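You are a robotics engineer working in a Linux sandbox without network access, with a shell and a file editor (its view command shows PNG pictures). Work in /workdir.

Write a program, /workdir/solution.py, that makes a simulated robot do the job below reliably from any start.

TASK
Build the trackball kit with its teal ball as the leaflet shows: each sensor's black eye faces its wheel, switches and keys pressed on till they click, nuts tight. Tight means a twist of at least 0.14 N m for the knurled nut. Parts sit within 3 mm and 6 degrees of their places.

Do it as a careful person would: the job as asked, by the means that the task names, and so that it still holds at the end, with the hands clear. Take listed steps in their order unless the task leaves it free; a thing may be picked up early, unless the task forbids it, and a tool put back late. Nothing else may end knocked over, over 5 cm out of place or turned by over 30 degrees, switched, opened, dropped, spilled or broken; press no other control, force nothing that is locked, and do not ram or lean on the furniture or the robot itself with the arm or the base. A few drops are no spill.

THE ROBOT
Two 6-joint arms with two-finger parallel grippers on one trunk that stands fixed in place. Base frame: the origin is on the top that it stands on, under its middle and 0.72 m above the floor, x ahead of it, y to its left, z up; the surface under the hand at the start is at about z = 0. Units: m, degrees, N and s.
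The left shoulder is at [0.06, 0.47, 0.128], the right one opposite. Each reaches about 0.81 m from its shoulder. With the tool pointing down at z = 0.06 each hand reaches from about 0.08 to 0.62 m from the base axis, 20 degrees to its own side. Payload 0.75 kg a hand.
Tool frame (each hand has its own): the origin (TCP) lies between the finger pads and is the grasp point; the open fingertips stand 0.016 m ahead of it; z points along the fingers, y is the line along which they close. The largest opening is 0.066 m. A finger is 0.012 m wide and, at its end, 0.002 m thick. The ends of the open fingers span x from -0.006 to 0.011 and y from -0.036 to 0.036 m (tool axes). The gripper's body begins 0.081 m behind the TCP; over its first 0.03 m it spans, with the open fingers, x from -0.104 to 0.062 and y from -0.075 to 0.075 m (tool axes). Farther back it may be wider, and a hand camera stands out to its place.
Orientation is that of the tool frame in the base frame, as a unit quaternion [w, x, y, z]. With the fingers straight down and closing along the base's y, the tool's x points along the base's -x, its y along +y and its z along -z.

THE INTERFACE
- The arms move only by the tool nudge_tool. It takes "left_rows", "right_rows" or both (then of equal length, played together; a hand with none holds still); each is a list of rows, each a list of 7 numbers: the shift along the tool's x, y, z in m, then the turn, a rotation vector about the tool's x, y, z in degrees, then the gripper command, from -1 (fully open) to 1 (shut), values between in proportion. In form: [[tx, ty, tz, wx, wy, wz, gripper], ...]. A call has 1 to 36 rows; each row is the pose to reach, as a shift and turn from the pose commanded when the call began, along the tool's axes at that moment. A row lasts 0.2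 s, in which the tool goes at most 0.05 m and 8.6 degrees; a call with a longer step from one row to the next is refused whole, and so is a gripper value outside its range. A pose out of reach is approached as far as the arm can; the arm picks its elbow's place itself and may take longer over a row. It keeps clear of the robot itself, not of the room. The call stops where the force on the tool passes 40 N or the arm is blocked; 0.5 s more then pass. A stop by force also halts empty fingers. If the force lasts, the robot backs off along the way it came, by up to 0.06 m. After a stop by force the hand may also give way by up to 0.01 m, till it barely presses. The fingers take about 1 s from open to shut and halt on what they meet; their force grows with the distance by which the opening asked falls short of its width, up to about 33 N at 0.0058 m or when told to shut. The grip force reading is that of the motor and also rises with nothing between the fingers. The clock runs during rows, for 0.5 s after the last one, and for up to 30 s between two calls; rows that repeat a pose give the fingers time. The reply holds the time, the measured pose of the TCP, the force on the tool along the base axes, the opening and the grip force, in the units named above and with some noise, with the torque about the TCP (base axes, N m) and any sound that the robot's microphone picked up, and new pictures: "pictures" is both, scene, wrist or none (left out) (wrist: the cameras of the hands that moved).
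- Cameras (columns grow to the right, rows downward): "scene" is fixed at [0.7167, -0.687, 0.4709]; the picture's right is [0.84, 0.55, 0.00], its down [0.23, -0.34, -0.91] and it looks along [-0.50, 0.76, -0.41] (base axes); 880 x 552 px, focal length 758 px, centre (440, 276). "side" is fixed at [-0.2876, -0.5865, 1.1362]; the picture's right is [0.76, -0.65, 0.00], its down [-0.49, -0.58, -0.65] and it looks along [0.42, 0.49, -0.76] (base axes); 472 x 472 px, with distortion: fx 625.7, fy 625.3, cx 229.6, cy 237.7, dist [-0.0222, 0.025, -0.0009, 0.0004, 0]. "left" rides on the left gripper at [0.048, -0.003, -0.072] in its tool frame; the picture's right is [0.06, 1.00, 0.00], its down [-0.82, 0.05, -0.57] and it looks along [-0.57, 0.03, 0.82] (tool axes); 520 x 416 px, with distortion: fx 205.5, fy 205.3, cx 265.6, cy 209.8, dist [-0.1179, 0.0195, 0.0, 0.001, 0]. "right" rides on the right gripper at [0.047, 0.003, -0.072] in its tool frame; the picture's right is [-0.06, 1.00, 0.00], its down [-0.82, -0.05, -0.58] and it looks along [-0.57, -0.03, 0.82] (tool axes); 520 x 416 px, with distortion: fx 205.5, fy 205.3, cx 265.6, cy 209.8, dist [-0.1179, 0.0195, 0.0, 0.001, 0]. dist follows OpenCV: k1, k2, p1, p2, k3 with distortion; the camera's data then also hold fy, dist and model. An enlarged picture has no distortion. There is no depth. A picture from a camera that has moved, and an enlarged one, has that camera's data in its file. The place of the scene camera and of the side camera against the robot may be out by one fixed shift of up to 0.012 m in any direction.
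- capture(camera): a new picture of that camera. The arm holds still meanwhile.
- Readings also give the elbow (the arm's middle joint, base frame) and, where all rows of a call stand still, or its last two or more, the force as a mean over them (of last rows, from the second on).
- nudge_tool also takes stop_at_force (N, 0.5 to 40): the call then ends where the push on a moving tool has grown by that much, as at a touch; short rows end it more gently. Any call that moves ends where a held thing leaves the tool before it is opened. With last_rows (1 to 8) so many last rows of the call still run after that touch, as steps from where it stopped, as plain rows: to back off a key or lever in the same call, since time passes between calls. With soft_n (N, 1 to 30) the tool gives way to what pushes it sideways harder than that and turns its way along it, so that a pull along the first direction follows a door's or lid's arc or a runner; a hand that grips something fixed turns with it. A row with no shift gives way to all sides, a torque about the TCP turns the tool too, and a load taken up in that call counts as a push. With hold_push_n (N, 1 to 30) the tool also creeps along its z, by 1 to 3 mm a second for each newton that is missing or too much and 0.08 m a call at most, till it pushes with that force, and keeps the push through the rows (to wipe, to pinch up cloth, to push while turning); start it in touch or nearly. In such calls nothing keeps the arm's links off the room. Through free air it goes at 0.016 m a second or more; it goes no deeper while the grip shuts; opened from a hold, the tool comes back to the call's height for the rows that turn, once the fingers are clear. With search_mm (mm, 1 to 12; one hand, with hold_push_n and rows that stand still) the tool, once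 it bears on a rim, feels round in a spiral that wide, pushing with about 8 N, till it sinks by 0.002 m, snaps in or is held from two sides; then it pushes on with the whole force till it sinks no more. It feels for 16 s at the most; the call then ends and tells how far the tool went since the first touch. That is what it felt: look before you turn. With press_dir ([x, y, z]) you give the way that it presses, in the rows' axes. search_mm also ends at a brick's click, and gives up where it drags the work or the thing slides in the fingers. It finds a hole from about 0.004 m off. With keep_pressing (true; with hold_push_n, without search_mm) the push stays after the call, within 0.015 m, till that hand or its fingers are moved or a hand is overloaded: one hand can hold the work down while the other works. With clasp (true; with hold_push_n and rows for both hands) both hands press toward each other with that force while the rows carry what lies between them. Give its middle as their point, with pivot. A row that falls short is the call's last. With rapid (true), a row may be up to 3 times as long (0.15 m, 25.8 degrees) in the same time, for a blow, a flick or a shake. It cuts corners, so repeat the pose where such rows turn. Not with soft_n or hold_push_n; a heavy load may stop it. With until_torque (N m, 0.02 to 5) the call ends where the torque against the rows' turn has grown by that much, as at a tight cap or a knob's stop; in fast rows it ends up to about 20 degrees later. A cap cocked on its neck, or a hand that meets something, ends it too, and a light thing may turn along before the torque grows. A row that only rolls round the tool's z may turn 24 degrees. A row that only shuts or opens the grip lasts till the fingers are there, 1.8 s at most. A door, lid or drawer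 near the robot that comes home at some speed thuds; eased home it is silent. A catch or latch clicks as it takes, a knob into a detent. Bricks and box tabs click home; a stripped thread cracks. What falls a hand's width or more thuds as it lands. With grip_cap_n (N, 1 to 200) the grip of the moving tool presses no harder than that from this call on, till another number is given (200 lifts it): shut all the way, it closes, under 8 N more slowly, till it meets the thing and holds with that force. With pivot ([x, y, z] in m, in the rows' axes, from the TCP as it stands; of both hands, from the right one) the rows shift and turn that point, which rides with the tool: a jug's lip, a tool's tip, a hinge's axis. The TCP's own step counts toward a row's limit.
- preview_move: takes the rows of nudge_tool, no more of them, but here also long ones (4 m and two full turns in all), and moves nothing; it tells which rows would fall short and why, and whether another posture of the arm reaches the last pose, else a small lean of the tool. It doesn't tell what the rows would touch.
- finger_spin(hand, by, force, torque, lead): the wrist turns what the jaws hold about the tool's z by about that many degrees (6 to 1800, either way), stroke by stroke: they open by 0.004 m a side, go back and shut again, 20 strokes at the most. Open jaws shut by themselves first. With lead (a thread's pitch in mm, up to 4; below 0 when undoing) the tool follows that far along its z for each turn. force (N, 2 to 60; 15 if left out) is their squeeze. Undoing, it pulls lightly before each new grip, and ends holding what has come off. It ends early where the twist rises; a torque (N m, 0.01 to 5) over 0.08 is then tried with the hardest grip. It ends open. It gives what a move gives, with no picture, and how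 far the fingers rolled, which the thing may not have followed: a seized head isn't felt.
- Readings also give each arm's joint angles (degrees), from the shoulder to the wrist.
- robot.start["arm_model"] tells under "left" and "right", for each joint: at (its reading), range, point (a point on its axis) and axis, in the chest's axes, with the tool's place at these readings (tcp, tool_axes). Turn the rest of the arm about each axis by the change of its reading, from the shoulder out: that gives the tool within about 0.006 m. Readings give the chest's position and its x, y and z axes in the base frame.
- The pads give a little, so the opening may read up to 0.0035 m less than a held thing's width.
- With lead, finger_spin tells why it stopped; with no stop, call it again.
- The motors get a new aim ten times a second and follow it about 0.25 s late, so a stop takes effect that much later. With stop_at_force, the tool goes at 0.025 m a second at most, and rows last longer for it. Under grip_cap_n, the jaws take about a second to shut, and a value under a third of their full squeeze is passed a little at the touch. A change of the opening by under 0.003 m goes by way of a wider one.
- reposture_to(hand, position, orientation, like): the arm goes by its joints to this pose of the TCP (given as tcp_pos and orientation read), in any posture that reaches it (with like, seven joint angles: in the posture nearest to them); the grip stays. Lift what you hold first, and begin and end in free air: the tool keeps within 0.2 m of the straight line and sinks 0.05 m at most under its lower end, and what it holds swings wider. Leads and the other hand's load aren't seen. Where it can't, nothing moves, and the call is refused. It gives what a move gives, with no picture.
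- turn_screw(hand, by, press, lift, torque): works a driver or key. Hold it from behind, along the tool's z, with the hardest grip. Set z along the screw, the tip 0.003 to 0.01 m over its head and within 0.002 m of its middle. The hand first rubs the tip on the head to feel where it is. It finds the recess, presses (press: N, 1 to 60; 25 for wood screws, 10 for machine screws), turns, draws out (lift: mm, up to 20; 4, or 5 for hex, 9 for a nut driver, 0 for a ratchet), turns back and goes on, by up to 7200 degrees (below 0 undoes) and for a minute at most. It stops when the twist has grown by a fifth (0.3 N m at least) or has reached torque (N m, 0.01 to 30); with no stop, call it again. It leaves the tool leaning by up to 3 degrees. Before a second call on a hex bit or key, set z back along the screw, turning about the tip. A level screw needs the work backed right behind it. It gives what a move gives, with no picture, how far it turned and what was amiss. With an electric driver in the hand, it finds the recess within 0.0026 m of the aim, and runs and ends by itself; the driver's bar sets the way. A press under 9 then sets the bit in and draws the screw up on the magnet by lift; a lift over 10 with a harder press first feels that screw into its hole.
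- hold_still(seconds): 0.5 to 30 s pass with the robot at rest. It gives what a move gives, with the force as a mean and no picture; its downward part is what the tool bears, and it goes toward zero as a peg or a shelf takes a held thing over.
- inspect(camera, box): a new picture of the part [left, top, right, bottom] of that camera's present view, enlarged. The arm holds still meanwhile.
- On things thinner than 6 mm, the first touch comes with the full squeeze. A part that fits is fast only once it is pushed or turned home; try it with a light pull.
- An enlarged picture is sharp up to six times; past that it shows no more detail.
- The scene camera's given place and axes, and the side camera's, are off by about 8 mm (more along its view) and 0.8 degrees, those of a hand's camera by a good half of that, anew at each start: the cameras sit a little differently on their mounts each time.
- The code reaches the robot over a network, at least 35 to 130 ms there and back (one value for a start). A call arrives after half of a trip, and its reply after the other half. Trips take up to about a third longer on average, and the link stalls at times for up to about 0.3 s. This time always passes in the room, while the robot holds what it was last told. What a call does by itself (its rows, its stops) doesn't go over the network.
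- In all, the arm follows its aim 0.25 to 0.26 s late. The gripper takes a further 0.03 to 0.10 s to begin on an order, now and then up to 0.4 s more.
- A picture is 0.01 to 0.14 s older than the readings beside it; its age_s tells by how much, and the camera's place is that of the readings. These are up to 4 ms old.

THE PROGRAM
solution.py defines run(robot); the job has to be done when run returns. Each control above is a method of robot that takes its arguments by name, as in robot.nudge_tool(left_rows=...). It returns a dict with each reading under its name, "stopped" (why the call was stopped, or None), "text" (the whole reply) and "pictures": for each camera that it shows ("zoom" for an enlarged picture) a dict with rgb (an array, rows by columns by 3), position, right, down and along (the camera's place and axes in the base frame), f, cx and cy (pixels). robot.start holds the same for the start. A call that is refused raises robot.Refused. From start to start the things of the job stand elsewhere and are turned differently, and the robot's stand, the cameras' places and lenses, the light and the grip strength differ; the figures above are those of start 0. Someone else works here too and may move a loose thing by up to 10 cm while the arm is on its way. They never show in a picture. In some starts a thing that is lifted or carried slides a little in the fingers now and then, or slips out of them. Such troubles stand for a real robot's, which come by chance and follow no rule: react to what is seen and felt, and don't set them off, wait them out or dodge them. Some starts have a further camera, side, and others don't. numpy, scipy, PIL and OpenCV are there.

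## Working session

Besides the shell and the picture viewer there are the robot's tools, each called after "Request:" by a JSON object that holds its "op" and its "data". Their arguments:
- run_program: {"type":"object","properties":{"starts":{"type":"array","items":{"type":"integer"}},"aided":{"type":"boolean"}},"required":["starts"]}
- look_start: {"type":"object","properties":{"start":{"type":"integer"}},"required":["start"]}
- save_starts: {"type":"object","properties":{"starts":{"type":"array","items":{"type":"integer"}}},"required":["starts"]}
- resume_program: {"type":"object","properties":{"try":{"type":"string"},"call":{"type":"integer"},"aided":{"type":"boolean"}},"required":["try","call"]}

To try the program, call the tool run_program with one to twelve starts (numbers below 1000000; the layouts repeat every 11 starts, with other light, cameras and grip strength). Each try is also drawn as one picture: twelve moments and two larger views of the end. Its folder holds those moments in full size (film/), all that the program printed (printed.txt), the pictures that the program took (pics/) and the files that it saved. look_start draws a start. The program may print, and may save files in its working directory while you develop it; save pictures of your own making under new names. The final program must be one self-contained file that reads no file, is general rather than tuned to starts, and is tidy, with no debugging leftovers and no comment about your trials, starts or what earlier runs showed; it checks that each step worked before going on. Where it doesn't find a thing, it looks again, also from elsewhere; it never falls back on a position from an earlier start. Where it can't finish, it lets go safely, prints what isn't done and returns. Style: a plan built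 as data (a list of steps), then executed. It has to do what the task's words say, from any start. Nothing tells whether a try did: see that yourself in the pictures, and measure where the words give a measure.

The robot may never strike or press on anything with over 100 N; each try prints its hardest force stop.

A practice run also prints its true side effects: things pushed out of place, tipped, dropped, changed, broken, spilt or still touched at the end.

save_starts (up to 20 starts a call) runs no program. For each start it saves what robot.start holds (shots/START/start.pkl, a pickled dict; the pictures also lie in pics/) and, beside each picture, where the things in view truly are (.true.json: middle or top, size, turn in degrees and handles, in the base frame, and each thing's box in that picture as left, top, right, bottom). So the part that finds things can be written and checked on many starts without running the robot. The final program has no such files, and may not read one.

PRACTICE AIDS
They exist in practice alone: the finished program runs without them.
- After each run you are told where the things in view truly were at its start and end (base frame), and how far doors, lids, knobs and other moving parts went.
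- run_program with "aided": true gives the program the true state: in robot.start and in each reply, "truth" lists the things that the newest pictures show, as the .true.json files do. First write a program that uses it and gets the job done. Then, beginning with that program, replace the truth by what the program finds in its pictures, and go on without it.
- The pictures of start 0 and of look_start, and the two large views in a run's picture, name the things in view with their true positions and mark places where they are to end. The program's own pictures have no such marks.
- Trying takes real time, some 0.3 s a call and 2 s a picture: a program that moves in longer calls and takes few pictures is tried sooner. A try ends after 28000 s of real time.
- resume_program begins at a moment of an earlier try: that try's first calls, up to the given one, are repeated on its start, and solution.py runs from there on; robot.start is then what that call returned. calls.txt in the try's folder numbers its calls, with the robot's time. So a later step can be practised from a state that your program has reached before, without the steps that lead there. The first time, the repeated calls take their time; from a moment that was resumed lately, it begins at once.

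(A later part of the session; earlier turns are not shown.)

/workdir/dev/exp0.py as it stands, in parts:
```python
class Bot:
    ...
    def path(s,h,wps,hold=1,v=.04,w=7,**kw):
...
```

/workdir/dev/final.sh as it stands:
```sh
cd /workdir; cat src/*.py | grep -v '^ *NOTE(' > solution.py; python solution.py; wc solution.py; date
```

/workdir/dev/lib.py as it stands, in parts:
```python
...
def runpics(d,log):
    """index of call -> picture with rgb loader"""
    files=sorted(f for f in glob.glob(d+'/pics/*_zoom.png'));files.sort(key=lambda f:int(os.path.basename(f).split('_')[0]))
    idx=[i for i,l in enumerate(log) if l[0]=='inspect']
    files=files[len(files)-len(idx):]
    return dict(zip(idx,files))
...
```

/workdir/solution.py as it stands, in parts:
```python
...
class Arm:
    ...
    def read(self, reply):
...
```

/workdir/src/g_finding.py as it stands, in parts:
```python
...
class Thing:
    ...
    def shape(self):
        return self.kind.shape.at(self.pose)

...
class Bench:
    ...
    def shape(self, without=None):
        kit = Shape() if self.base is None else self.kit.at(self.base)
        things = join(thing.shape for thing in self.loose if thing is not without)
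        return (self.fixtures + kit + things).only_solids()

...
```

```bash
cd /workdir && sh dev/final.sh && wc -l solution.py && grep -c NOTE solution.py; awk 'length>120' solution.py | wc -l; python3 -c "import ast;ast.parse(open('solution.py').read())"; grep -n "open(\|truth\|pickle\|imwrite\|deaf" solution.py | head; diff <(cat old/src_040/j_builder.py) src/j_builder.py
```

```text
  1996  11812 100053 solution.py
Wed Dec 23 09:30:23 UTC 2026
1996 solution.py
0
0
10a11
> TUG = 2.0  # how far a switch or key is pulled to try it, well short of the length of the board's pegs
38a40
>         self.fast = False  # whether that part has held against a pull
171,172c173,174
<     def measure_kit(self, spot, kit_pose, deviation, blockers=None):
<         """The kit's pose as this hand sees it from here, best known near the spot."""
---
>     def measure_kit(self, spot, kit_pose, deviation, blockers=None, portion=None):
>         """The pose of the kit, or of a portion of it, as this hand sees it from here; best known near the spot."""
177c179,180
<         fit = track(view, self.bench.kit.at(inverse(centre) @ kit_pose), centre, deviation, blockers.only_solids())
---
>         shape = (portion or self.bench.kit).at(inverse(centre) @ kit_pose)
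>         fit = track(view, shape, centre, deviation, blockers.only_solids())
229a233,234
>                 if not self.latched():
>                     self.tug(target, kit_pose)
245c250,267
<         return heard.rfind("snap") > heard.rfind("pop")
---
>         return self.remaining[0].finish == "click" and (self.fast or heard.rfind("snap") > heard.rfind("pop"))
> 
>     def height_over_board(self, spot, kit_pose):
>         board = join(part.shape for part in self.bench.seated if abs(part.pose[1, 3] - KEY_ROW) < 1)
>         pose = self.measure_kit(spot, kit_pose, spread(1.5, 1.5, 3, 1.5, 1.5, 1), portion=board)
>         return self.arm.pose[2, 3] - carry(pose @ inverse(kit_pose), spot)[2]
> 
>     def tug(self, target, kit_pose):
>         """Pull lightly at a load that gave no click: if the board comes along on its pegs, it is fast all the same."""
>         arm, spot = self.arm, target[:3, 3]
>         start, before = arm.pose, self.height_over_board(spot, kit_pose)
>         for rise in np.linspace(1.2, 4.5, 15):
>             arm.steer(start, -rise, self.load.in_hand[:3, 3], free=False)
>             if arm.pose[2, 3] > start[2, 3] + TUG:
>                 NOTE("info", "tug", (arm.pose - start)[:3, 3], "rel", self.height_over_board(spot, kit_pose) - before)
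>                 self.fast = self.height_over_board(spot, kit_pose) < before + TUG / 2
>                 break
>         self.sink(target, firmest=4, beyond=1.3)
326c348
<         if offsets[:, 2].max() > step.slack or length(offsets.mean(0)[:2]) > 4:
---
>         if not self.latched() and (offsets[:, 2].max() > step.slack or length(offsets.mean(0)[:2]) > 4):
335a358,360
>         if self.latched():  # to take it again would pull the board out
>             self.bench.loose = [thing for thing in self.bench.loose if thing.kind is not step.kind]
>             return step.seat
364c389
<         self.seat = None
---
>         self.seat, self.fast = None, False
370c395,397
<         if self.load:
---
>         if self.load and self.latched():
>             self.let_go()
>         elif self.load:
```

```bash
cd /workdir/dev && cat smoke.py | head -60; (timeout 100 python3 smoke.py 3 0.04 | tail -8); grep -n -A14 "def tug" ../solution.py; python3 -m pyflakes ../solution.py 2>&1 | head
```

```text
# runs the builder against a kinematic mock with faked vision and random mishaps, to catch slips in the code
import lib,random,io,contextlib,collections
from pl import *
seed=int(sys.argv[1]);rnd=random.Random(seed);P=float(sys.argv[2]) if len(sys.argv)>2 else .02
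st=loadrun(f'011_start{100+seed%11}')[1]
for h in('left','right'): st['pictures'][h]['rgb']=np.zeros((416,520,3),np.uint8)
class Mock:
    class Refused(Exception): pass
    def __init__(s):
        s.start=st;s.r=dict(st);s.L={h:Arm(s,h,[]) for h in('left','right')};s.C={h:a.links.pose(a.angles+a.lead) for h,a in s.L.items()};s.n=0
    def nudge_tool(s,**kw):
        h='left' if 'left_rows' in kw else 'right';rows=np.array(kw[h+'_rows']);assert 1<=len(rows)<=36 and np.isfinite(rows).all();s.n+=1
        F=[np.eye(4)]+[frame(rotation(np.radians(r[3:6])),r[:3]*1e3) for r in rows]
        for a,b in itertools.pairwise(F):
            t=twist_between(a,b);assert length(t[:3])<50 and np.degrees(length(t[3:]))<(24 if length(t[:5])<1e-6 else 8.6),t
        s.C[h]=s.C[h]@F[-1];L=s.L[h].links;q=L.solve(s.C[h]);T=L.pose(q-L.sag(q));r=s.r=dict(s.r);x,y,z,w=Rotation.from_matrix(T[:3,:3]).as_quat()
        r[h+'_tcp_pos']=T[:3,3]/1e3;r[h+'_orientation']=[w,x,y,z];wd=(1-rows[-1,6])*33
        r[h+'_gripper_width']=(wd if wd>0 else W[0]-1*(W[0]!=22)-2*(W[0]==22) if rnd.random()>P/10 else 0)/1e3;r['heard']='snap' if rnd.random()<.03 else ''
        r['stopped']='torque' if 'until_torque' in kw and rnd.random()<.6 else None;r[h+'_ft_torque']=[0,0,.4*(wd==0)*rnd.random()];r['text']=''
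        return r
    def inspect(s,camera,box): return {'pictures':{'zoom':dict(rgb=np.zeros((52,65,3),np.uint8),f=50,cx=32,cy=26)}}
W=[0];B=Builder(Mock());tb=truth_bench(st)[1];tb.loose.append(Thing(KINDS['yellow key'],shift(200,-300)))
def ff(pose,shape=None): return Fit(pose,.9 if rnd.random()>(.7 if shape is IDLER_FORKS else P) else .1,.8,100)
lib.track=lambda v,sh,pose,*a,**k:ff(pose);lib.refine=lambda s,pose,*a,**k:ff(pose,s[0][1]);lib.paint_agreement=lambda *a:.9
lib.recognise=lambda v,k,*a:Thing(k,np.eye(4))
_pr=lib.plan_route
def pr(*a):
    r=_pr(*a);W[0]=r.width
    if r.cost==np.inf: print(a[3].name,a[2].middle,[(t.kind.name,t.middle.round()) for t in a[1].loose],file=sys.stderr)
    return r
lib.plan_route=pr
for a in B.arms: a.table_tone=np.zeros(3)
def survey(): B.bench.base=tb.base;B.bench.loose=list(tb.loose)
B.survey=survey;home=[(t.kind,t.pose) for t in tb.loose];_s=B.scout.search
B.scout.search=lambda w,cue=None:_s(w,cue)+[Thing(k,p,.8) for k,p in home if k in w]
o=io.StringIO()
with contextlib.redirect_stdout(o): left=B.build()
print(seed,B.robot.n,'left',len(left),[l[9:45] for l in o.getvalue().split('\n')][:14])
3 778 left 0 ['the sensor is not where it was seen', 'the sensor is not where it was seen', 'the fingers caught a fork beside the', 'the fingers caught a fork beside the', 'the fingers caught a fork beside the', 'the base is not where it was seen', 'the fingers caught a fork beside the', 'the fingers caught a fork beside the', 'the fingers caught a fork beside the', 'the red key has not clicked home', 'the nut is not where it was seen', 'the wrist rest is not where it was s', '']
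1814:    def tug(self, target, kit_pose):
1815-        """Pull lightly at a load that gave no click: if the board comes along on its pegs, it is fast all the same."""
1816-        arm, spot = self.arm, target[:3, 3]
1817-        start, before = arm.pose, self.height_over_board(spot, kit_pose)
1818-        for rise in np.linspace(1.2, 4.5, 15):
1819-            arm.steer(start, -rise, self.load.in_hand[:3, 3], free=False)
1820-            if arm.pose[2, 3] > start[2, 3] + TUG:
1821-                self.fast = self.height_over_board(spot, kit_pose) < before + TUG / 2
1822-                break
1823-        self.sink(target, firmest=4, beyond=1.3)
1824-
1825-    def press(self, tool, point):
1826-        """Press down with a point of the tool, ever harder until a click is heard, and once more after that."""
1827-        for force in (7, 10, 14):
1828-            home = self.latched()
python3.13: No module named pyflakes
```

Request:
{"op": "run_program", "data": {"starts": [319,320,321,322,323,324,325,326,327,328,329]}}

```text
start 319: the program ran to its end; ended at 1531 s after 1191 calls; force stops 0; side effects: none; picture: runs/043_start319/film.png
truly, at the start (base frame, m): trackball base middle [0.285, 0.037, 0.036], turned -89.0 degrees; slotted roller middle [0.225, 0.332, 0.032], turned -93.0 degrees; slotted roller middle [0.265, 0.33, 0.032], turned -93.0 degrees; idler roller middle [0.305, 0.336, 0.032], turned -93.0 degrees; wheel sensor middle [0.267, -0.078, 0.015], turned -75.0 degrees; wheel sensor middle [0.157, 0.335, 0.015], turned 139.0 degrees; top plate middle [0.398, 0.288, 0.008], turned -90.0 degrees; thumb wheel ring middle [0.489, 0.485, 0.005], turned 52.0 degrees; resin ball middle [0.352, -0.102, 0.026], turned -174.0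 degrees; switch board middle [0.353, -0.278, 0.007], turned -15.0 degrees; wrist rest middle [0.075, -0.152, 0.012], turned 176.0 degrees; knurled nut middle [0.147, 0.266, 0.008], turned -159.0 degrees; knurled nut middle [0.481, 0.348, 0.008], turned -83.0 degrees; key switch middle [0.244, -0.217, 0.011], turned -164.0 degrees; key switch middle [0.288, 0.147, 0.011], turned 128.0 degrees; key cap middle [0.344, 0.186, 0.008], turned -106.0 degrees
truly, at the end (base frame, m): trackball base middle [0.284, 0.039, 0.036], turned -89.0 degrees; slotted roller middle [0.321, 0.064, 0.035], turned -178.0 degrees; slotted roller middle [0.355, 0.03, 0.035], turned -89.0 degrees; idler roller middle [0.313, 0.022, 0.035], turned -44.0 degrees; wheel sensor middle [0.356, -0.002, 0.031], turned -89.0 degrees; wheel sensor middle [0.288, 0.063, 0.031], turned -178.0 degrees; top plate middle [0.331, 0.04, 0.056], turned -89.0 degrees; thumb wheel ring middle [0.331, 0.039, 0.062], turned -36.0 degrees; resin ball middle [0.33, 0.04, 0.056], turned -175.0 degrees; switch board middle [0.255, 0.039, 0.028], turned -89.0 degrees; wrist rest middle [0.209, 0.037, 0.028], turned -89.0 degrees; knurled nut middle [0.332, -0.017, 0.065], turned -1.0 degrees; knurled nut middle [0.329, 0.097, 0.065], turned -152.0 degrees; key switch middle [0.254, 0.067, 0.034], turned 91.0 degrees; key switch middle [0.255, 0.011, 0.034], turned 90.0 degrees; key cap middle [0.254, 0.067, 0.046], turned -179.0 degrees
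setback: the switch board is not where it was seen
the trackball is built

start 320: the program ran to its end; ended at 1564 s after 1160 calls; force stops 0; side effects: none; picture: runs/043_start320/film.png
truly, at the start (base frame, m): trackball base middle [0.305, 0.0, 0.036], turned -90.0 degrees; slotted roller middle [0.237, 0.209, 0.032], turned -90.0 degrees; slotted roller middle [0.277, 0.209, 0.032], turned -90.0 degrees; idler roller middle [0.317, 0.218, 0.032], turned -90.0 degrees; wheel sensor middle [0.485, 0.217, 0.015], turned 40.0 degrees; wheel sensor middle [0.304, -0.205, 0.015], turned -85.0 degrees; top plate middle [0.495, 0.228, 0.008], turned 165.0 degrees; thumb wheel ring middle [0.438, 0.382, 0.005], turned 137.0 degrees; resin ball middle [0.406, -0.171, 0.033], turned -77.0 degrees; switch board middle [0.058, -0.144, 0.007], turned 117.0 degrees; wrist rest middle [0.4, -0.361, 0.012], turned 120.0 degrees; knurled nut middle [0.093, -0.034, 0.008], turned -136.0 degrees; knurled nut middle [0.129, 0.234, 0.008], turned 99.0 degrees; key switch middle [0.368, 0.16, 0.011], turned 178.0 degrees; key switch middle [0.281, -0.135, 0.011], turned -155.0 degrees; key cap middle [0.146, 0.007, 0.008], turned -122.0 degrees
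truly, at the end (base frame, m): trackball base middle [0.302, 0.001, 0.036], turned -89.0 degrees; slotted roller middle [0.339, 0.026, 0.035], turned -179.0 degrees; slotted roller middle [0.373, -0.006, 0.035], turned -89.0 degrees; idler roller middle [0.332, -0.016, 0.035], turned -44.0 degrees; wheel sensor middle [0.307, 0.026, 0.031], turned -180.0 degrees; wheel sensor middle [0.374, -0.04, 0.031], turned -89.0 degrees; top plate middle [0.349, 0.001, 0.056], turned 91.0 degrees; thumb wheel ring middle [0.349, 0.002, 0.062], turned 158.0 degrees; resin ball middle [0.349, 0.002, 0.056], turned 163.0 degrees; switch board middle [0.273, 0.001, 0.028], turned -89.0 degrees; wrist rest middle [0.228, 0.001, 0.028], turned -89.0 degrees; knurled nut middle [0.348, 0.059, 0.065], turned -141.0 degrees; knurled nut middle [0.349, -0.055, 0.065], turned -18.0 degrees; key switch middle [0.273, 0.029, 0.034], turned 91.0 degrees; key switch middle [0.274, -0.027, 0.034], turned -89.0 degrees; key cap middle [0.273, 0.029, 0.046], turned -89.0 degrees
the trackball is built

start 321: the program ran to its end; ended at 1502 s after 1156 calls; force stops 0; side effects: none; picture: runs/043_start321/film.png
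truly, at the start (base frame, m): trackball base middle [0.295, -0.009, 0.036], turned -93.0 degrees; slotted roller middle [0.237, 0.235, 0.032], turned -83.0 degrees; slotted roller middle [0.276, 0.24, 0.032], turned -83.0 degrees; idler roller middle [0.315, 0.255, 0.032], turned -83.0 degrees; wheel sensor middle [0.32, 0.342, 0.015], turned 125.0 degrees; wheel sensor middle [0.182, 0.286, 0.015], turned 93.0 degrees; top plate middle [0.417, 0.164, 0.008], turned -86.0 degrees; thumb wheel ring middle [0.417, 0.353, 0.005], turned 33.0 degrees; resin ball middle [0.268, -0.189, 0.026], turned -94.0 degrees; switch board middle [0.126, -0.032, 0.007], turned -60.0 degrees; wrist rest middle [0.348, -0.181, 0.012], turned -83.0 degrees; knurled nut middle [0.124, 0.14, 0.008], turned 26.0 degrees; knurled nut middle [0.113, 0.085, 0.008], turned -105.0 degrees; key switch middle [0.241, -0.123, 0.011], turned 108.0 degrees; key switch middle [0.316, -0.295, 0.011], turned 102.0 degrees; key cap middle [0.493, -0.267, 0.008], turned 46.0 degrees
truly, at the end (base frame, m): trackball base middle [0.289, -0.01, 0.036], turned -94.0 degrees; slotted roller middle [0.329, 0.012, 0.035], turned 176.0 degrees; slotted roller middle [0.359, -0.025, 0.035], turned -94.0 degrees; idler roller middle [0.317, -0.03, 0.035], turned -49.0 degrees; wheel sensor middle [0.358, -0.057, 0.031], turned -94.0 degrees; wheel sensor middle [0.295, 0.014, 0.031], turned 176.0 degrees; top plate middle [0.336, -0.013, 0.056], turned -94.0 degrees; thumb wheel ring middle [0.336, -0.013, 0.062], turned -86.0 degrees; resin ball middle [0.336, -0.013, 0.056], turned -93.0 degrees; switch board middle [0.26, -0.008, 0.028], turned -94.0 degrees; wrist rest middle [0.215, -0.005, 0.028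], turned -94.0 degrees; knurled nut middle [0.332, -0.07, 0.065], turned -46.0 degrees; knurled nut middle [0.34, 0.043, 0.065], turned -124.0 degrees; key switch middle [0.262, 0.02, 0.034], turned 86.0 degrees; key switch middle [0.259, -0.036, 0.034], turned 176.0 degrees; key cap middle [0.262, 0.02, 0.046], turned 86.0 degrees
setback: the nut is not where it was seen
the trackball is built

start 322: the program ran to its end; ended at 1739 s after 1305 calls; force stops 0; side effects: none; picture: runs/043_start322/film.png
truly, at the start (base frame, m): trackball base middle [0.283, -0.001, 0.036], turned -91.0 degrees; slotted roller middle [0.179, 0.233, 0.032], turned -81.0 degrees; slotted roller middle [0.218, 0.239, 0.032], turned -81.0 degrees; idler roller middle [0.256, 0.255, 0.032], turned -81.0 degrees; wheel sensor middle [0.295, -0.173, 0.015], turned 130.0 degrees; wheel sensor middle [0.374, 0.123, 0.025], turned 170.0 degrees; top plate middle [0.362, 0.18, 0.008], turned -90.0 degrees; thumb wheel ring middle [0.503, 0.271, 0.005], turned -142.0 degrees; resin ball middle [0.201, -0.17, 0.026], turned 60.0 degrees; switch board middle [0.046, -0.113, 0.007], turned 165.0 degrees; wrist rest middle [0.079, -0.258, 0.012], turned 154.0 degrees; knurled nut middle [0.396, 0.286, 0.008], turned 68.0 degrees; knurled nut middle [0.109, 0.103, 0.008], turned 0.0 degrees; key switch middle [0.407, 0.079, 0.011], turned -24.0 degrees; key switch middle [0.292, -0.119, 0.011], turned -35.0 degrees; key cap middle [0.39, -0.249, 0.008], turned 21.0 degrees
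truly, at the end (base frame, m): trackball base middle [0.279, -0.006, 0.036], turned -94.0 degrees; slotted roller middle [0.318, 0.016, 0.035], turned 175.0 degrees; slotted roller middle [0.349, -0.02, 0.035], turned -95.0 degrees; idler roller middle [0.307, -0.025, 0.035], turned -49.0 degrees; wheel sensor middle [0.347, -0.053, 0.031], turned -95.0 degrees; wheel sensor middle [0.285, 0.019, 0.031], turned 175.0 degrees; top plate middle [0.326, -0.009, 0.056], turned -94.0 degrees; thumb wheel ring middle [0.326, -0.009, 0.062], turned 138.0 degrees; resin ball middle [0.325, -0.009, 0.056], turned 48.0 degrees; switch board middle [0.249, -0.003, 0.028], turned -94.0 degrees; wrist rest middle [0.205, 0.0, 0.028], turned 86.0 degrees; knurled nut middle [0.321, -0.066, 0.065], turned 156.0 degrees; knurled nut middle [0.33, 0.047, 0.065], turned -19.0 degrees; key switch middle [0.252, 0.024, 0.034], turned -94.0 degrees; key switch middle [0.247, -0.031, 0.034], turned -4.0 degrees; key cap middle [0.252, 0.024, 0.046], turned -94.0 degrees
setback: the nut is not where it was seen
setback: stopped in row 10 (left hand): the held thing left the tool; the commanded pose is now the measured one
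setback: stopped in row 7 (left hand): the held thing left the tool; the commanded pose is now the measured one
the trackball is built

start 323: the program ran to its end; ended at 1450 s after 1145 calls; force stops 0; side effects: none; picture: runs/043_start323/film.png
truly, at the start (base frame, m): trackball base middle [0.311, 0.08, 0.036], turned -90.0 degrees; slotted roller middle [0.234, 0.286, 0.032], turned -93.0 degrees; slotted roller middle [0.274, 0.284, 0.032], turned -93.0 degrees; idler roller middle [0.314, 0.292, 0.032], turned -93.0 degrees; wheel sensor middle [0.217, -0.032, 0.015], turned -172.0 degrees; wheel sensor middle [0.42, 0.368, 0.025], turned -24.0 degrees; top plate middle [0.44, 0.297, 0.008], turned -95.0 degrees; thumb wheel ring middle [0.288, 0.383, 0.005], turned 177.0 degrees; resin ball middle [0.332, -0.103, 0.026], turned 12.0 degrees; switch board middle [0.118, 0.122, 0.007], turned 88.0 degrees; wrist rest middle [0.408, -0.241, 0.012], turned -177.0 degrees; knurled nut middle [0.164, 0.21, 0.008], turned 144.0 degrees; knurled nut middle [0.609, 0.363, 0.008], turned 25.0 degrees; key switch middle [0.338, -0.042, 0.011], turned 12.0 degrees; key switch middle [0.439, 0.052, 0.011], turned 165.0 degrees; key cap middle [0.31, -0.17, 0.008], turned 155.0 degrees
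truly, at the end (base frame, m): trackball base middle [0.31, 0.082, 0.036], turned -89.0 degrees; slotted roller middle [0.347, 0.107, 0.035], turned -178.0 degrees; slotted roller middle [0.381, 0.074, 0.035], turned -89.0 degrees; idler roller middle [0.339, 0.065, 0.035], turned -44.0 degrees; wheel sensor middle [0.314, 0.106, 0.031], turned -179.0 degrees; wheel sensor middle [0.382, 0.041, 0.031], turned -89.0 degrees; top plate middle [0.357, 0.083, 0.056], turned -89.0 degrees; thumb wheel ring middle [0.357, 0.083, 0.062], turned 99.0 degrees; resin ball middle [0.356, 0.082, 0.056], turned 48.0 degrees; switch board middle [0.281, 0.081, 0.028], turned -89.0 degrees; wrist rest middle [0.235, 0.08, 0.028], turned 91.0 degrees; knurled nut middle [0.355, 0.139, 0.065], turned 107.0 degrees; knurled nut middle [0.357, 0.025, 0.065], turned -15.0 degrees; key switch middle [0.28, 0.109, 0.034], turned -179.0 degrees; key switch middle [0.281, 0.053, 0.034], turned 91.0 degrees; key cap middle [0.28, 0.109, 0.046], turned 1.0 degrees
setback: no hand can get hold of the wrist rest
the trackball is built

start 324: the program ran to its end; ended at 1543 s after 1178 calls; force stops 0; side effects: none; picture: runs/043_start324/film.png
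truly, at the start (base frame, m): trackball base middle [0.295, -0.015, 0.036], turned -90.0 degrees; slotted roller middle [0.244, 0.247, 0.032], turned -91.0 degrees; slotted roller middle [0.284, 0.246, 0.032], turned -91.0 degrees; idler roller middle [0.325, 0.255, 0.032], turned -91.0 degrees; wheel sensor middle [0.13, 0.267, 0.015], turned 73.0 degrees; wheel sensor middle [0.431, 0.013, 0.015], turned 171.0 degrees; top plate middle [0.473, 0.246, 0.008], turned -130.0 degrees; thumb wheel ring middle [0.284, 0.441, 0.005], turned 168.0 degrees; resin ball middle [0.1, -0.144, 0.026], turned -162.0 degrees; switch board middle [0.153, -0.219, 0.007], turned 7.0 degrees; wrist rest middle [0.404, -0.352, 0.012], turned 24.0 degrees; knurled nut middle [0.161, 0.26, 0.008], turned 34.0 degrees; knurled nut middle [0.231, 0.333, 0.008], turned -134.0 degrees; key switch middle [0.452, -0.069, 0.011], turned 55.0 degrees; key switch middle [0.248, 0.106, 0.011], turned 139.0 degrees; key cap middle [0.118, 0.102, 0.008], turned 105.0 degrees
truly, at the end (base frame, m): trackball base middle [0.293, -0.015, 0.036], turned -91.0 degrees; slotted roller middle [0.331, 0.008, 0.035], turned 179.0 degrees; slotted roller middle [0.363, -0.026, 0.035], turned -91.0 degrees; idler roller middle [0.322, -0.033, 0.035], turned 134.0 degrees; wheel sensor middle [0.363, -0.059, 0.031], turned -91.0 degrees; wheel sensor middle [0.297, 0.009, 0.031], turned 179.0 degrees; top plate middle [0.339, -0.017, 0.056], turned -91.0 degrees; thumb wheel ring middle [0.339, -0.016, 0.062], turned -9.0 degrees; resin ball middle [0.339, -0.016, 0.056], turned 172.0 degrees; switch board middle [0.263, -0.015, 0.028], turned -91.0 degrees; wrist rest middle [0.218, -0.015, 0.028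], turned 89.0 degrees; knurled nut middle [0.34, 0.041, 0.065], turned 26.0 degrees; knurled nut middle [0.338, -0.073, 0.065], turned 114.0 degrees; key switch middle [0.263, 0.013, 0.034], turned 90.0 degrees; key switch middle [0.262, -0.043, 0.034], turned 89.0 degrees; key cap middle [0.263, 0.013, 0.046], turned 89.0 degrees
the trackball is built

start 325: the program ran to its end; ended at 1430 s after 1127 calls; force stops 0; side effects: none; picture: runs/043_start325/film.png
truly, at the start (base frame, m): trackball base middle [0.305, -0.035, 0.036], turned 1.0 degrees; slotted roller middle [0.246, 0.231, 0.032], turned -78.0 degrees; slotted roller middle [0.285, 0.239, 0.032], turned -78.0 degrees; idler roller middle [0.322, 0.257, 0.032], turned -78.0 degrees; wheel sensor middle [0.412, 0.353, 0.015], turned 27.0 degrees; wheel sensor middle [0.138, 0.087, 0.015], turned -47.0 degrees; top plate middle [0.101, 0.263, 0.008], turned -107.0 degrees; thumb wheel ring middle [0.368, 0.445, 0.005], turned 13.0 degrees; resin ball middle [0.293, -0.249, 0.026], turned 14.0 degrees; switch board middle [0.136, -0.22, 0.007], turned -19.0 degrees; wrist rest middle [0.425, -0.296, 0.012], turned 123.0 degrees; knurled nut middle [0.469, 0.192, 0.008], turned 115.0 degrees; knurled nut middle [0.214, 0.351, 0.008], turned -178.0 degrees; key switch middle [0.058, -0.049, 0.011], turned -59.0 degrees; key switch middle [0.344, -0.192, 0.011], turned -74.0 degrees; key cap middle [0.412, 0.196, 0.008], turned -133.0 degrees
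truly, at the end (base frame, m): trackball base middle [0.303, -0.03, 0.036], turned 3.0 degrees; slotted roller middle [0.276, 0.007, 0.035], turned -87.0 degrees; slotted roller middle [0.308, 0.042, 0.035], turned 3.0 degrees; idler roller middle [0.319, 0.001, 0.035], turned -132.0 degrees; wheel sensor middle [0.341, 0.044, 0.031], turned 3.0 degrees; wheel sensor middle [0.278, -0.027, 0.031], turned -87.0 degrees; top plate middle [0.301, 0.016, 0.056], turned 3.0 degrees; thumb wheel ring middle [0.3, 0.017, 0.062], turned -4.0 degrees; resin ball middle [0.3, 0.017, 0.056], turned 39.0 degrees; switch board middle [0.304, -0.059, 0.028], turned 3.0 degrees; wrist rest middle [0.306, -0.105, 0.028], turned -177.0 degrees; knurled nut middle [0.243, 0.014, 0.065], turned 141.0 degrees; knurled nut middle [0.357, 0.019, 0.065], turned 161.0 degrees; key switch middle [0.276, -0.061, 0.034], turned 93.0 degrees; key switch middle [0.331, -0.058, 0.034], turned 3.0 degrees; key cap middle [0.276, -0.061, 0.046], turned -178.0 degrees
the trackball is built

start 326: the program ran to its end; ended at 1676 s after 1267 calls; force stops 0; side effects: none; picture: runs/043_start326/film.png
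truly, at the start (base frame, m): trackball base middle [0.331, 0.007, 0.036], turned -88.0 degrees; slotted roller middle [0.171, 0.223, 0.032], turned -54.0 degrees; slotted roller middle [0.203, 0.246, 0.032], turned -54.0 degrees; idler roller middle [0.23, 0.278, 0.032], turned -54.0 degrees; wheel sensor middle [0.255, -0.111, 0.015], turned 117.0 degrees; wheel sensor middle [0.404, 0.153, 0.025], turned 115.0 degrees; top plate middle [0.428, 0.209, 0.008], turned -89.0 degrees; thumb wheel ring middle [0.293, 0.427, 0.005], turned 28.0 degrees; resin ball middle [0.333, -0.139, 0.026], turned 134.0 degrees; switch board middle [0.126, -0.101, 0.007], turned -90.0 degrees; wrist rest middle [0.149, -0.242, 0.012], turned -62.0 degrees; knurled nut middle [0.191, -0.088, 0.008], turned -54.0 degrees; knurled nut middle [0.173, 0.371, 0.008], turned -156.0 degrees; key switch middle [0.179, 0.006, 0.011], turned 28.0 degrees; key switch middle [0.304, -0.222, 0.011], turned 93.0 degrees; key cap middle [0.437, -0.24, 0.008], turned 74.0 degrees
truly, at the end (base frame, m): trackball base middle [0.325, 0.011, 0.036], turned -85.0 degrees; slotted roller middle [0.397, 0.008, 0.035], turned -85.0 degrees; slotted roller middle [0.36, 0.039, 0.035], turned -175.0 degrees; idler roller middle [0.356, -0.004, 0.035], turned -40.0 degrees; wheel sensor middle [0.4, -0.025, 0.031], turned -85.0 degrees; wheel sensor middle [0.328, 0.036, 0.031], turned -175.0 degrees; top plate middle [0.372, 0.015, 0.056], turned -85.0 degrees; thumb wheel ring middle [0.373, 0.015, 0.062], turned -93.0 degrees; resin ball middle [0.372, 0.015, 0.056], turned 147.0 degrees; switch board middle [0.296, 0.009, 0.028], turned -85.0 degrees; wrist rest middle [0.251, 0.005, 0.028],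 turned 95.0 degrees; knurled nut middle [0.367, 0.072, 0.065], turned -103.0 degrees; knurled nut middle [0.377, -0.042, 0.065], turned -146.0 degrees; key switch middle [0.294, 0.037, 0.034], turned 5.0 degrees; key switch middle [0.299, -0.019, 0.034], turned -175.0 degrees; key cap middle [0.294, 0.037, 0.046], turned -175.0 degrees
setback: stopped in row 8 (left hand): the held thing left the tool; the commanded pose is now the measured one
setback: the ring does not sit in its place
the trackball is built

start 327: the program ran to its end; ended at 1548 s after 1179 calls; force stops 0; side effects: none; picture: runs/043_start327/film.png
truly, at the start (base frame, m): trackball base middle [0.305, -0.02, 0.036], turned -87.0 degrees; slotted roller middle [0.209, 0.185, 0.032], turned -76.0 degrees; slotted roller middle [0.248, 0.194, 0.032], turned -76.0 degrees; idler roller middle [0.285, 0.213, 0.032], turned -76.0 degrees; wheel sensor middle [0.436, 0.062, 0.015], turned 124.0 degrees; wheel sensor middle [0.393, 0.323, 0.015], turned -138.0 degrees; top plate middle [0.447, 0.214, 0.008], turned -107.0 degrees; thumb wheel ring middle [0.367, 0.394, 0.005], turned 23.0 degrees; resin ball middle [0.428, -0.17, 0.033], turned -85.0 degrees; switch board middle [0.147, -0.085, 0.007], turned 78.0 degrees; wrist rest middle [0.135, -0.218, 0.012], turned 156.0 degrees; knurled nut middle [0.083, 0.139, 0.008], turned 29.0 degrees; knurled nut middle [0.142, 0.153, 0.008], turned -144.0 degrees; key switch middle [0.406, -0.24, 0.011], turned 127.0 degrees; key switch middle [0.475, -0.052, 0.011], turned -141.0 degrees; key cap middle [0.465, -0.313, 0.008], turned -52.0 degrees
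truly, at the end (base frame, m): trackball base middle [0.299, -0.018, 0.036], turned -86.0 degrees; slotted roller middle [0.335, 0.009, 0.035], turned -176.0 degrees; slotted roller middle [0.371, -0.023, 0.035], turned -86.0 degrees; idler roller middle [0.33, -0.034, 0.035], turned 139.0 degrees; wheel sensor middle [0.302, 0.007, 0.031], turned -176.0 degrees; wheel sensor middle [0.373, -0.055, 0.031], turned -86.0 degrees; top plate middle [0.346, -0.014, 0.056], turned -86.0 degrees; thumb wheel ring middle [0.346, -0.014, 0.062], turned -94.0 degrees; resin ball middle [0.346, -0.015, 0.056], turned -65.0 degrees; switch board middle [0.27, -0.02, 0.028], turned -86.0 degrees; wrist rest middle [0.225, -0.023, 0.028], turned 94.0 degrees; knurled nut middle [0.342, 0.042, 0.065], turned -30.0 degrees; knurled nut middle [0.349, -0.072, 0.065], turned 149.0 degrees; key switch middle [0.268, 0.008, 0.034], turned -176.0 degrees; key switch middle [0.272, -0.048, 0.034], turned -176.0 degrees; key cap middle [0.268, 0.008, 0.046], turned -176.0 degrees
the trackball is built

start 328: the program ran to its end; ended at 1593 s after 1174 calls; force stops 0; side effects: none; picture: runs/043_start328/film.png
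truly, at the start (base frame, m): trackball base middle [0.355, 0.078, 0.036], turned 176.0 degrees; slotted roller middle [0.217, 0.301, 0.032], turned -90.0 degrees; slotted roller middle [0.257, 0.301, 0.032], turned -90.0 degrees; idler roller middle [0.297, 0.31, 0.032], turned -90.0 degrees; wheel sensor middle [0.178, 0.309, 0.015], turned 102.0 degrees; wheel sensor middle [0.489, 0.365, 0.015], turned 36.0 degrees; top plate middle [0.389, 0.294, 0.008], turned -84.0 degrees; thumb wheel ring middle [0.499, 0.476, 0.005], turned 44.0 degrees; resin ball middle [0.427, -0.137, 0.026], turned 145.0 degrees; switch board middle [0.181, -0.089, 0.007], turned 85.0 degrees; wrist rest middle [0.32, -0.196, 0.012], turned 91.0 degrees; knurled nut middle [0.118, 0.351, 0.008], turned -81.0 degrees; knurled nut middle [0.309, 0.505, 0.008], turned 101.0 degrees; key switch middle [0.139, -0.006, 0.011], turned 129.0 degrees; key switch middle [0.164, 0.146, 0.011], turned 115.0 degrees; key cap middle [0.232, 0.155, 0.008], turned 146.0 degrees
truly, at the end (base frame, m): trackball base middle [0.351, 0.084, 0.036], turned 175.0 degrees; slotted roller middle [0.373, 0.044, 0.035], turned 85.0 degrees; slotted roller middle [0.336, 0.014, 0.035], turned 175.0 degrees; idler roller middle [0.332, 0.056, 0.035], turned -139.0 degrees; wheel sensor middle [0.376, 0.077, 0.031], turned 85.0 degrees; wheel sensor middle [0.304, 0.016, 0.031], turned 176.0 degrees; top plate middle [0.348, 0.037, 0.056], turned -5.0 degrees; thumb wheel ring middle [0.348, 0.036, 0.062], turned 19.0 degrees; resin ball middle [0.348, 0.037, 0.056], turned 176.0 degrees; switch board middle [0.354, 0.113, 0.028], turned 176.0 degrees; wrist rest middle [0.357, 0.157, 0.028], turned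 -5.0 degrees; knurled nut middle [0.291, 0.042, 0.065], turned -137.0 degrees; knurled nut middle [0.405, 0.033, 0.065], turned 125.0 degrees; key switch middle [0.381, 0.11, 0.034], turned 175.0 degrees; key switch middle [0.326, 0.115, 0.034], turned 85.0 degrees; key cap middle [0.381, 0.11, 0.046], turned 175.0 degrees
the trackball is built

start 329: the program ran to its end; ended at 1579 s after 1230 calls; force stops 0; side effects: none; picture: runs/043_start329/film.png
truly, at the start (base frame, m): trackball base middle [0.311, -0.02, 0.036], turned -90.0 degrees; slotted roller middle [0.192, 0.203, 0.032], turned -87.0 degrees; slotted roller middle [0.232, 0.204, 0.032], turned -87.0 degrees; idler roller middle [0.272, 0.216, 0.032], turned -87.0 degrees; wheel sensor middle [0.326, 0.271, 0.015], turned 20.0 degrees; wheel sensor middle [0.224, 0.371, 0.015], turned 164.0 degrees; top plate middle [0.424, 0.155, 0.008], turned -86.0 degrees; thumb wheel ring middle [0.488, 0.318, 0.005], turned -4.0 degrees; resin ball middle [0.282, -0.154, 0.026], turned -158.0 degrees; switch board middle [0.225, -0.296, 0.007], turned -155.0 degrees; wrist rest middle [0.055, -0.206, 0.012], turned 38.0 degrees; knurled nut middle [0.324, 0.329, 0.008], turned 92.0 degrees; knurled nut middle [0.074, -0.001, 0.008], turned -120.0 degrees; key switch middle [0.176, 0.044, 0.011], turned -90.0 degrees; key switch middle [0.323, 0.093, 0.011], turned 81.0 degrees; key cap middle [0.345, -0.19, 0.008], turned -7.0 degrees
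truly, at the end (base frame, m): trackball base middle [0.309, -0.019, 0.036], turned -90.0 degrees; slotted roller middle [0.346, 0.006, 0.035], turned -179.0 degrees; slotted roller middle [0.38, -0.028, 0.035], turned -90.0 degrees; idler roller middle [0.338, -0.037, 0.035], turned 135.0 degrees; wheel sensor middle [0.313, 0.005, 0.031], turned -180.0 degrees; wheel sensor middle [0.38, -0.061, 0.031], turned -90.0 degrees; top plate middle [0.356, -0.018, 0.056], turned -90.0 degrees; thumb wheel ring middle [0.356, -0.019, 0.062], turned 23.0 degrees; resin ball middle [0.355, -0.019, 0.056], turned -165.0 degrees; switch board middle [0.279, -0.02, 0.028], turned -89.0 degrees; wrist rest middle [0.234, -0.02, 0.028], turned 91.0 degrees; knurled nut middle [0.355, 0.038, 0.065], turned 50.0 degrees; knurled nut middle [0.356, -0.076, 0.065], turned 166.0 degrees; key switch middle [0.279, 0.008, 0.034], turned -90.0 degrees; key switch middle [0.28, -0.048, 0.034], turned 90.0 degrees; key cap middle [0.279, 0.008, 0.046], turned 91.0 degrees
setback: the sensor is not where it was seen
the trackball is built
```

```bash
cd /workdir && cp solution.py old/solution_043.py && cp -r src old/src_043 && ls runs/043_start319 runs/043_start319/film && python3 -c "
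from PIL import Image
print(Image.open('runs/043_start319/film.png').size)"; sed -n 1,5p runs/043_start319/calls.txt; cat dev/raw.py
```

```text
runs/043_start319:
calls.txt
film
film.png
pics
printed.txt
solution.py

runs/043_start319/film:
00_0s.png
01_39s.png
02_93s.png
03_141s.png
04_245s.png
05_346s.png
06_540s.png
07_745s.png
08_917s.png
09_1076s.png
10_1324s.png
11_1531s.png
(1280, 1000)
1 4.8 s nudge_tool
2 9.7 s nudge_tool
3 11.7 s nudge_tool
4 11.7 s inspect
5 12.9 s nudge_tool
from lib import *
# raw.py RUN cols a-b c ... : raw zoom pictures by file number
d=f'/workdir/runs/{sys.argv[1]}/pics';F={int(os.path.basename(f).split('_')[0]):f for f in glob.glob(d+'/*_zoom.png')};ims=[];cols=int(sys.argv[2])
for a in sys.argv[3:]:
    lo,hi=(a.split('-')*2)[:2]
    for k in sorted(F):
        if int(lo)<=k<=int(hi):
            im=cv2.imread(F[k])[...,::-1].copy();s=min(1,1500/cols/im.shape[1]);im=cv2.resize(im,None,fx=s,fy=s,interpolation=cv2.INTER_AREA);cv2.putText(im,str(k),(2,16),0,.6,(255,255,255),2);ims.append(im)
save('v/a.png',grid(ims,cols))
```

View /workdir/runs/043_start322/film.png

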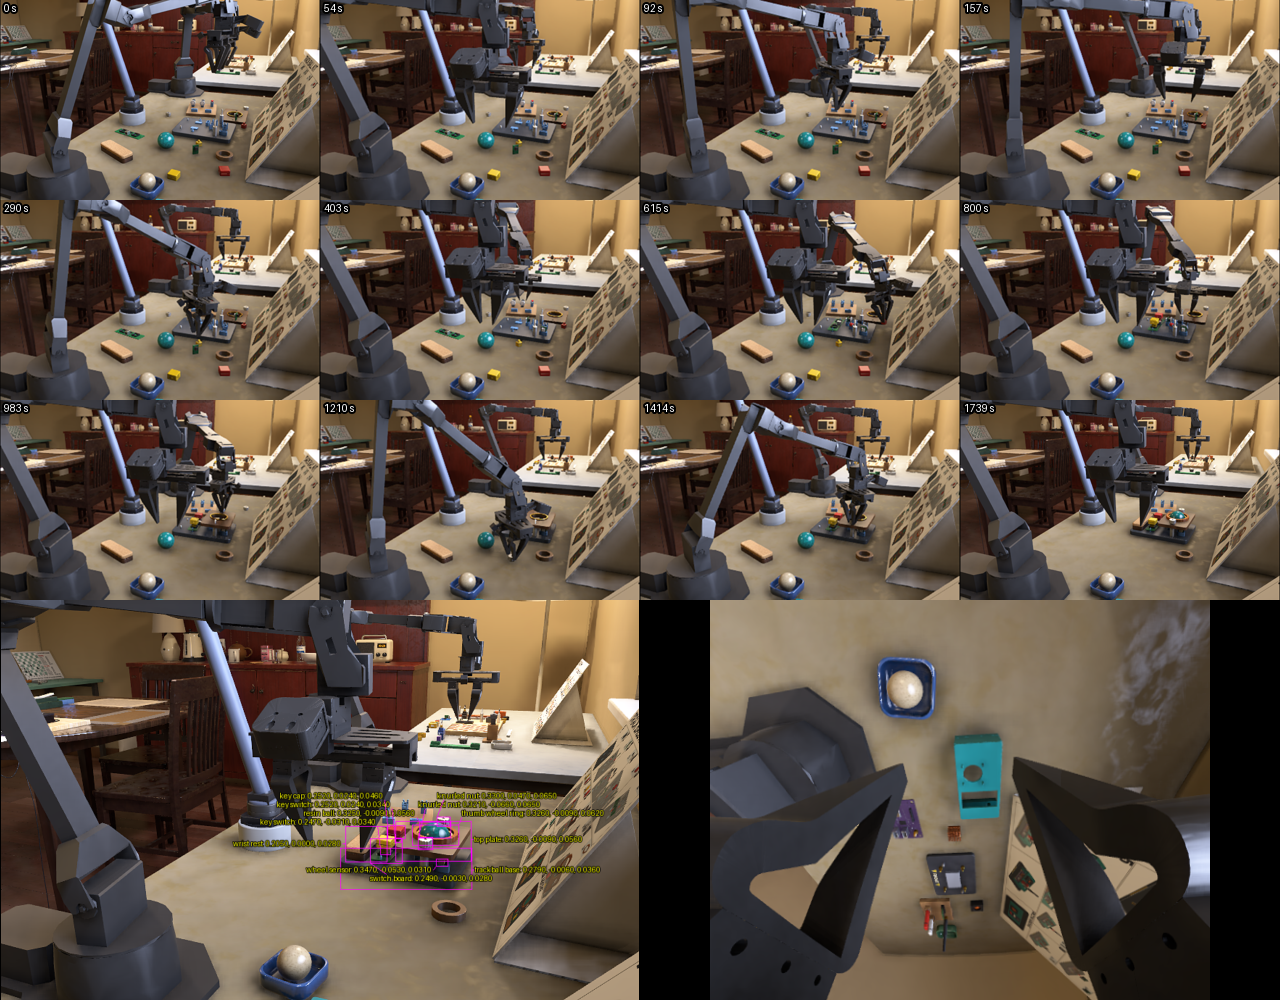

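```bash
cd /workdir && python3 - <<'E'
import glob,os,cv2,numpy as np,json
ims=[]
for n in range(319,330):
    d=f'runs/043_start{n}'
    F=sorted(glob.glob(d+'/pics/*_zoom.png'),key=lambda f:int(os.path.basename(f).split('_')[0]))
    im=cv2.imread(F[-1]); print(n,len(F),im.shape, sorted(os.listdir(d+'/pics'))[:3], cv2.imread(sorted(glob.glob(d+'/film/*'))[-1]).shape)
    im=cv2.resize(im,(480,384),interpolation=cv2.INTER_AREA);cv2.putText(im,str(n),(4,20),0,.7,(255,255,255),2);ims.append(im)
ims.append(np.zeros_like(ims[0]))
cv2.imwrite('dev/v/end043.png',np.vstack([np.hstack(ims[i:i+4]) for i in range(0,12,4)]))
ims=[]
for n in range(319,330):
    d=f'runs/043_start{n}'
    im=cv2.imread(sorted(glob.glob(d+'/film/*'))[-1]);h,w=im.shape[:2]
    c=im[int(.38*h):int(.82*h),int(.47*w):int(.87*w)]
    c=cv2.resize(c,(640,440),interpolation=cv2.INTER_CUBIC);cv2.putText(c,str(n),(4,20),0,.7,(255,255,255),2);ims.append(c)
ims.append(np.zeros_like(ims[0]))
cv2.imwrite('dev/v/end043b.png',np.vstack([np.hstack(ims[i:i+3]) for i in range(0,12,3)]))
E
```

```text
319 317 (417, 520, 3) ['000_left.json', '000_left.png', '000_right.json'] (400, 640, 3)
320 311 (417, 520, 3) ['000_left.json', '000_left.png', '000_right.json'] (400, 640, 3)
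321 308 (417, 520, 3) ['000_left.json', '000_left.png', '000_right.json'] (400, 640, 3)
322 360 (417, 520, 3) ['000_left.json', '000_left.png', '000_right.json'] (400, 640, 3)
323 321 (417, 520, 3) ['000_left.json', '000_left.png', '000_right.json'] (400, 640, 3)
324 306 (417, 520, 3) ['000_left.json', '000_left.png', '000_right.json'] (400, 640, 3)
325 318 (417, 520, 3) ['000_left.json', '000_left.png', '000_right.json'] (400, 640, 3)
326 349 (417, 520, 3) ['000_left.json', '000_left.png', '000_right.json'] (400, 640, 3)
327 301 (417, 520, 3) ['000_left.json', '000_left.png', '000_right.json'] (400, 640, 3)
328 306 (417, 520, 3) ['000_left.json', '000_left.png', '000_right.json'] (400, 640, 3)
329 335 (417, 520, 3) ['000_left.json', '000_left.png', '000_right.json'] (400, 640, 3)
```

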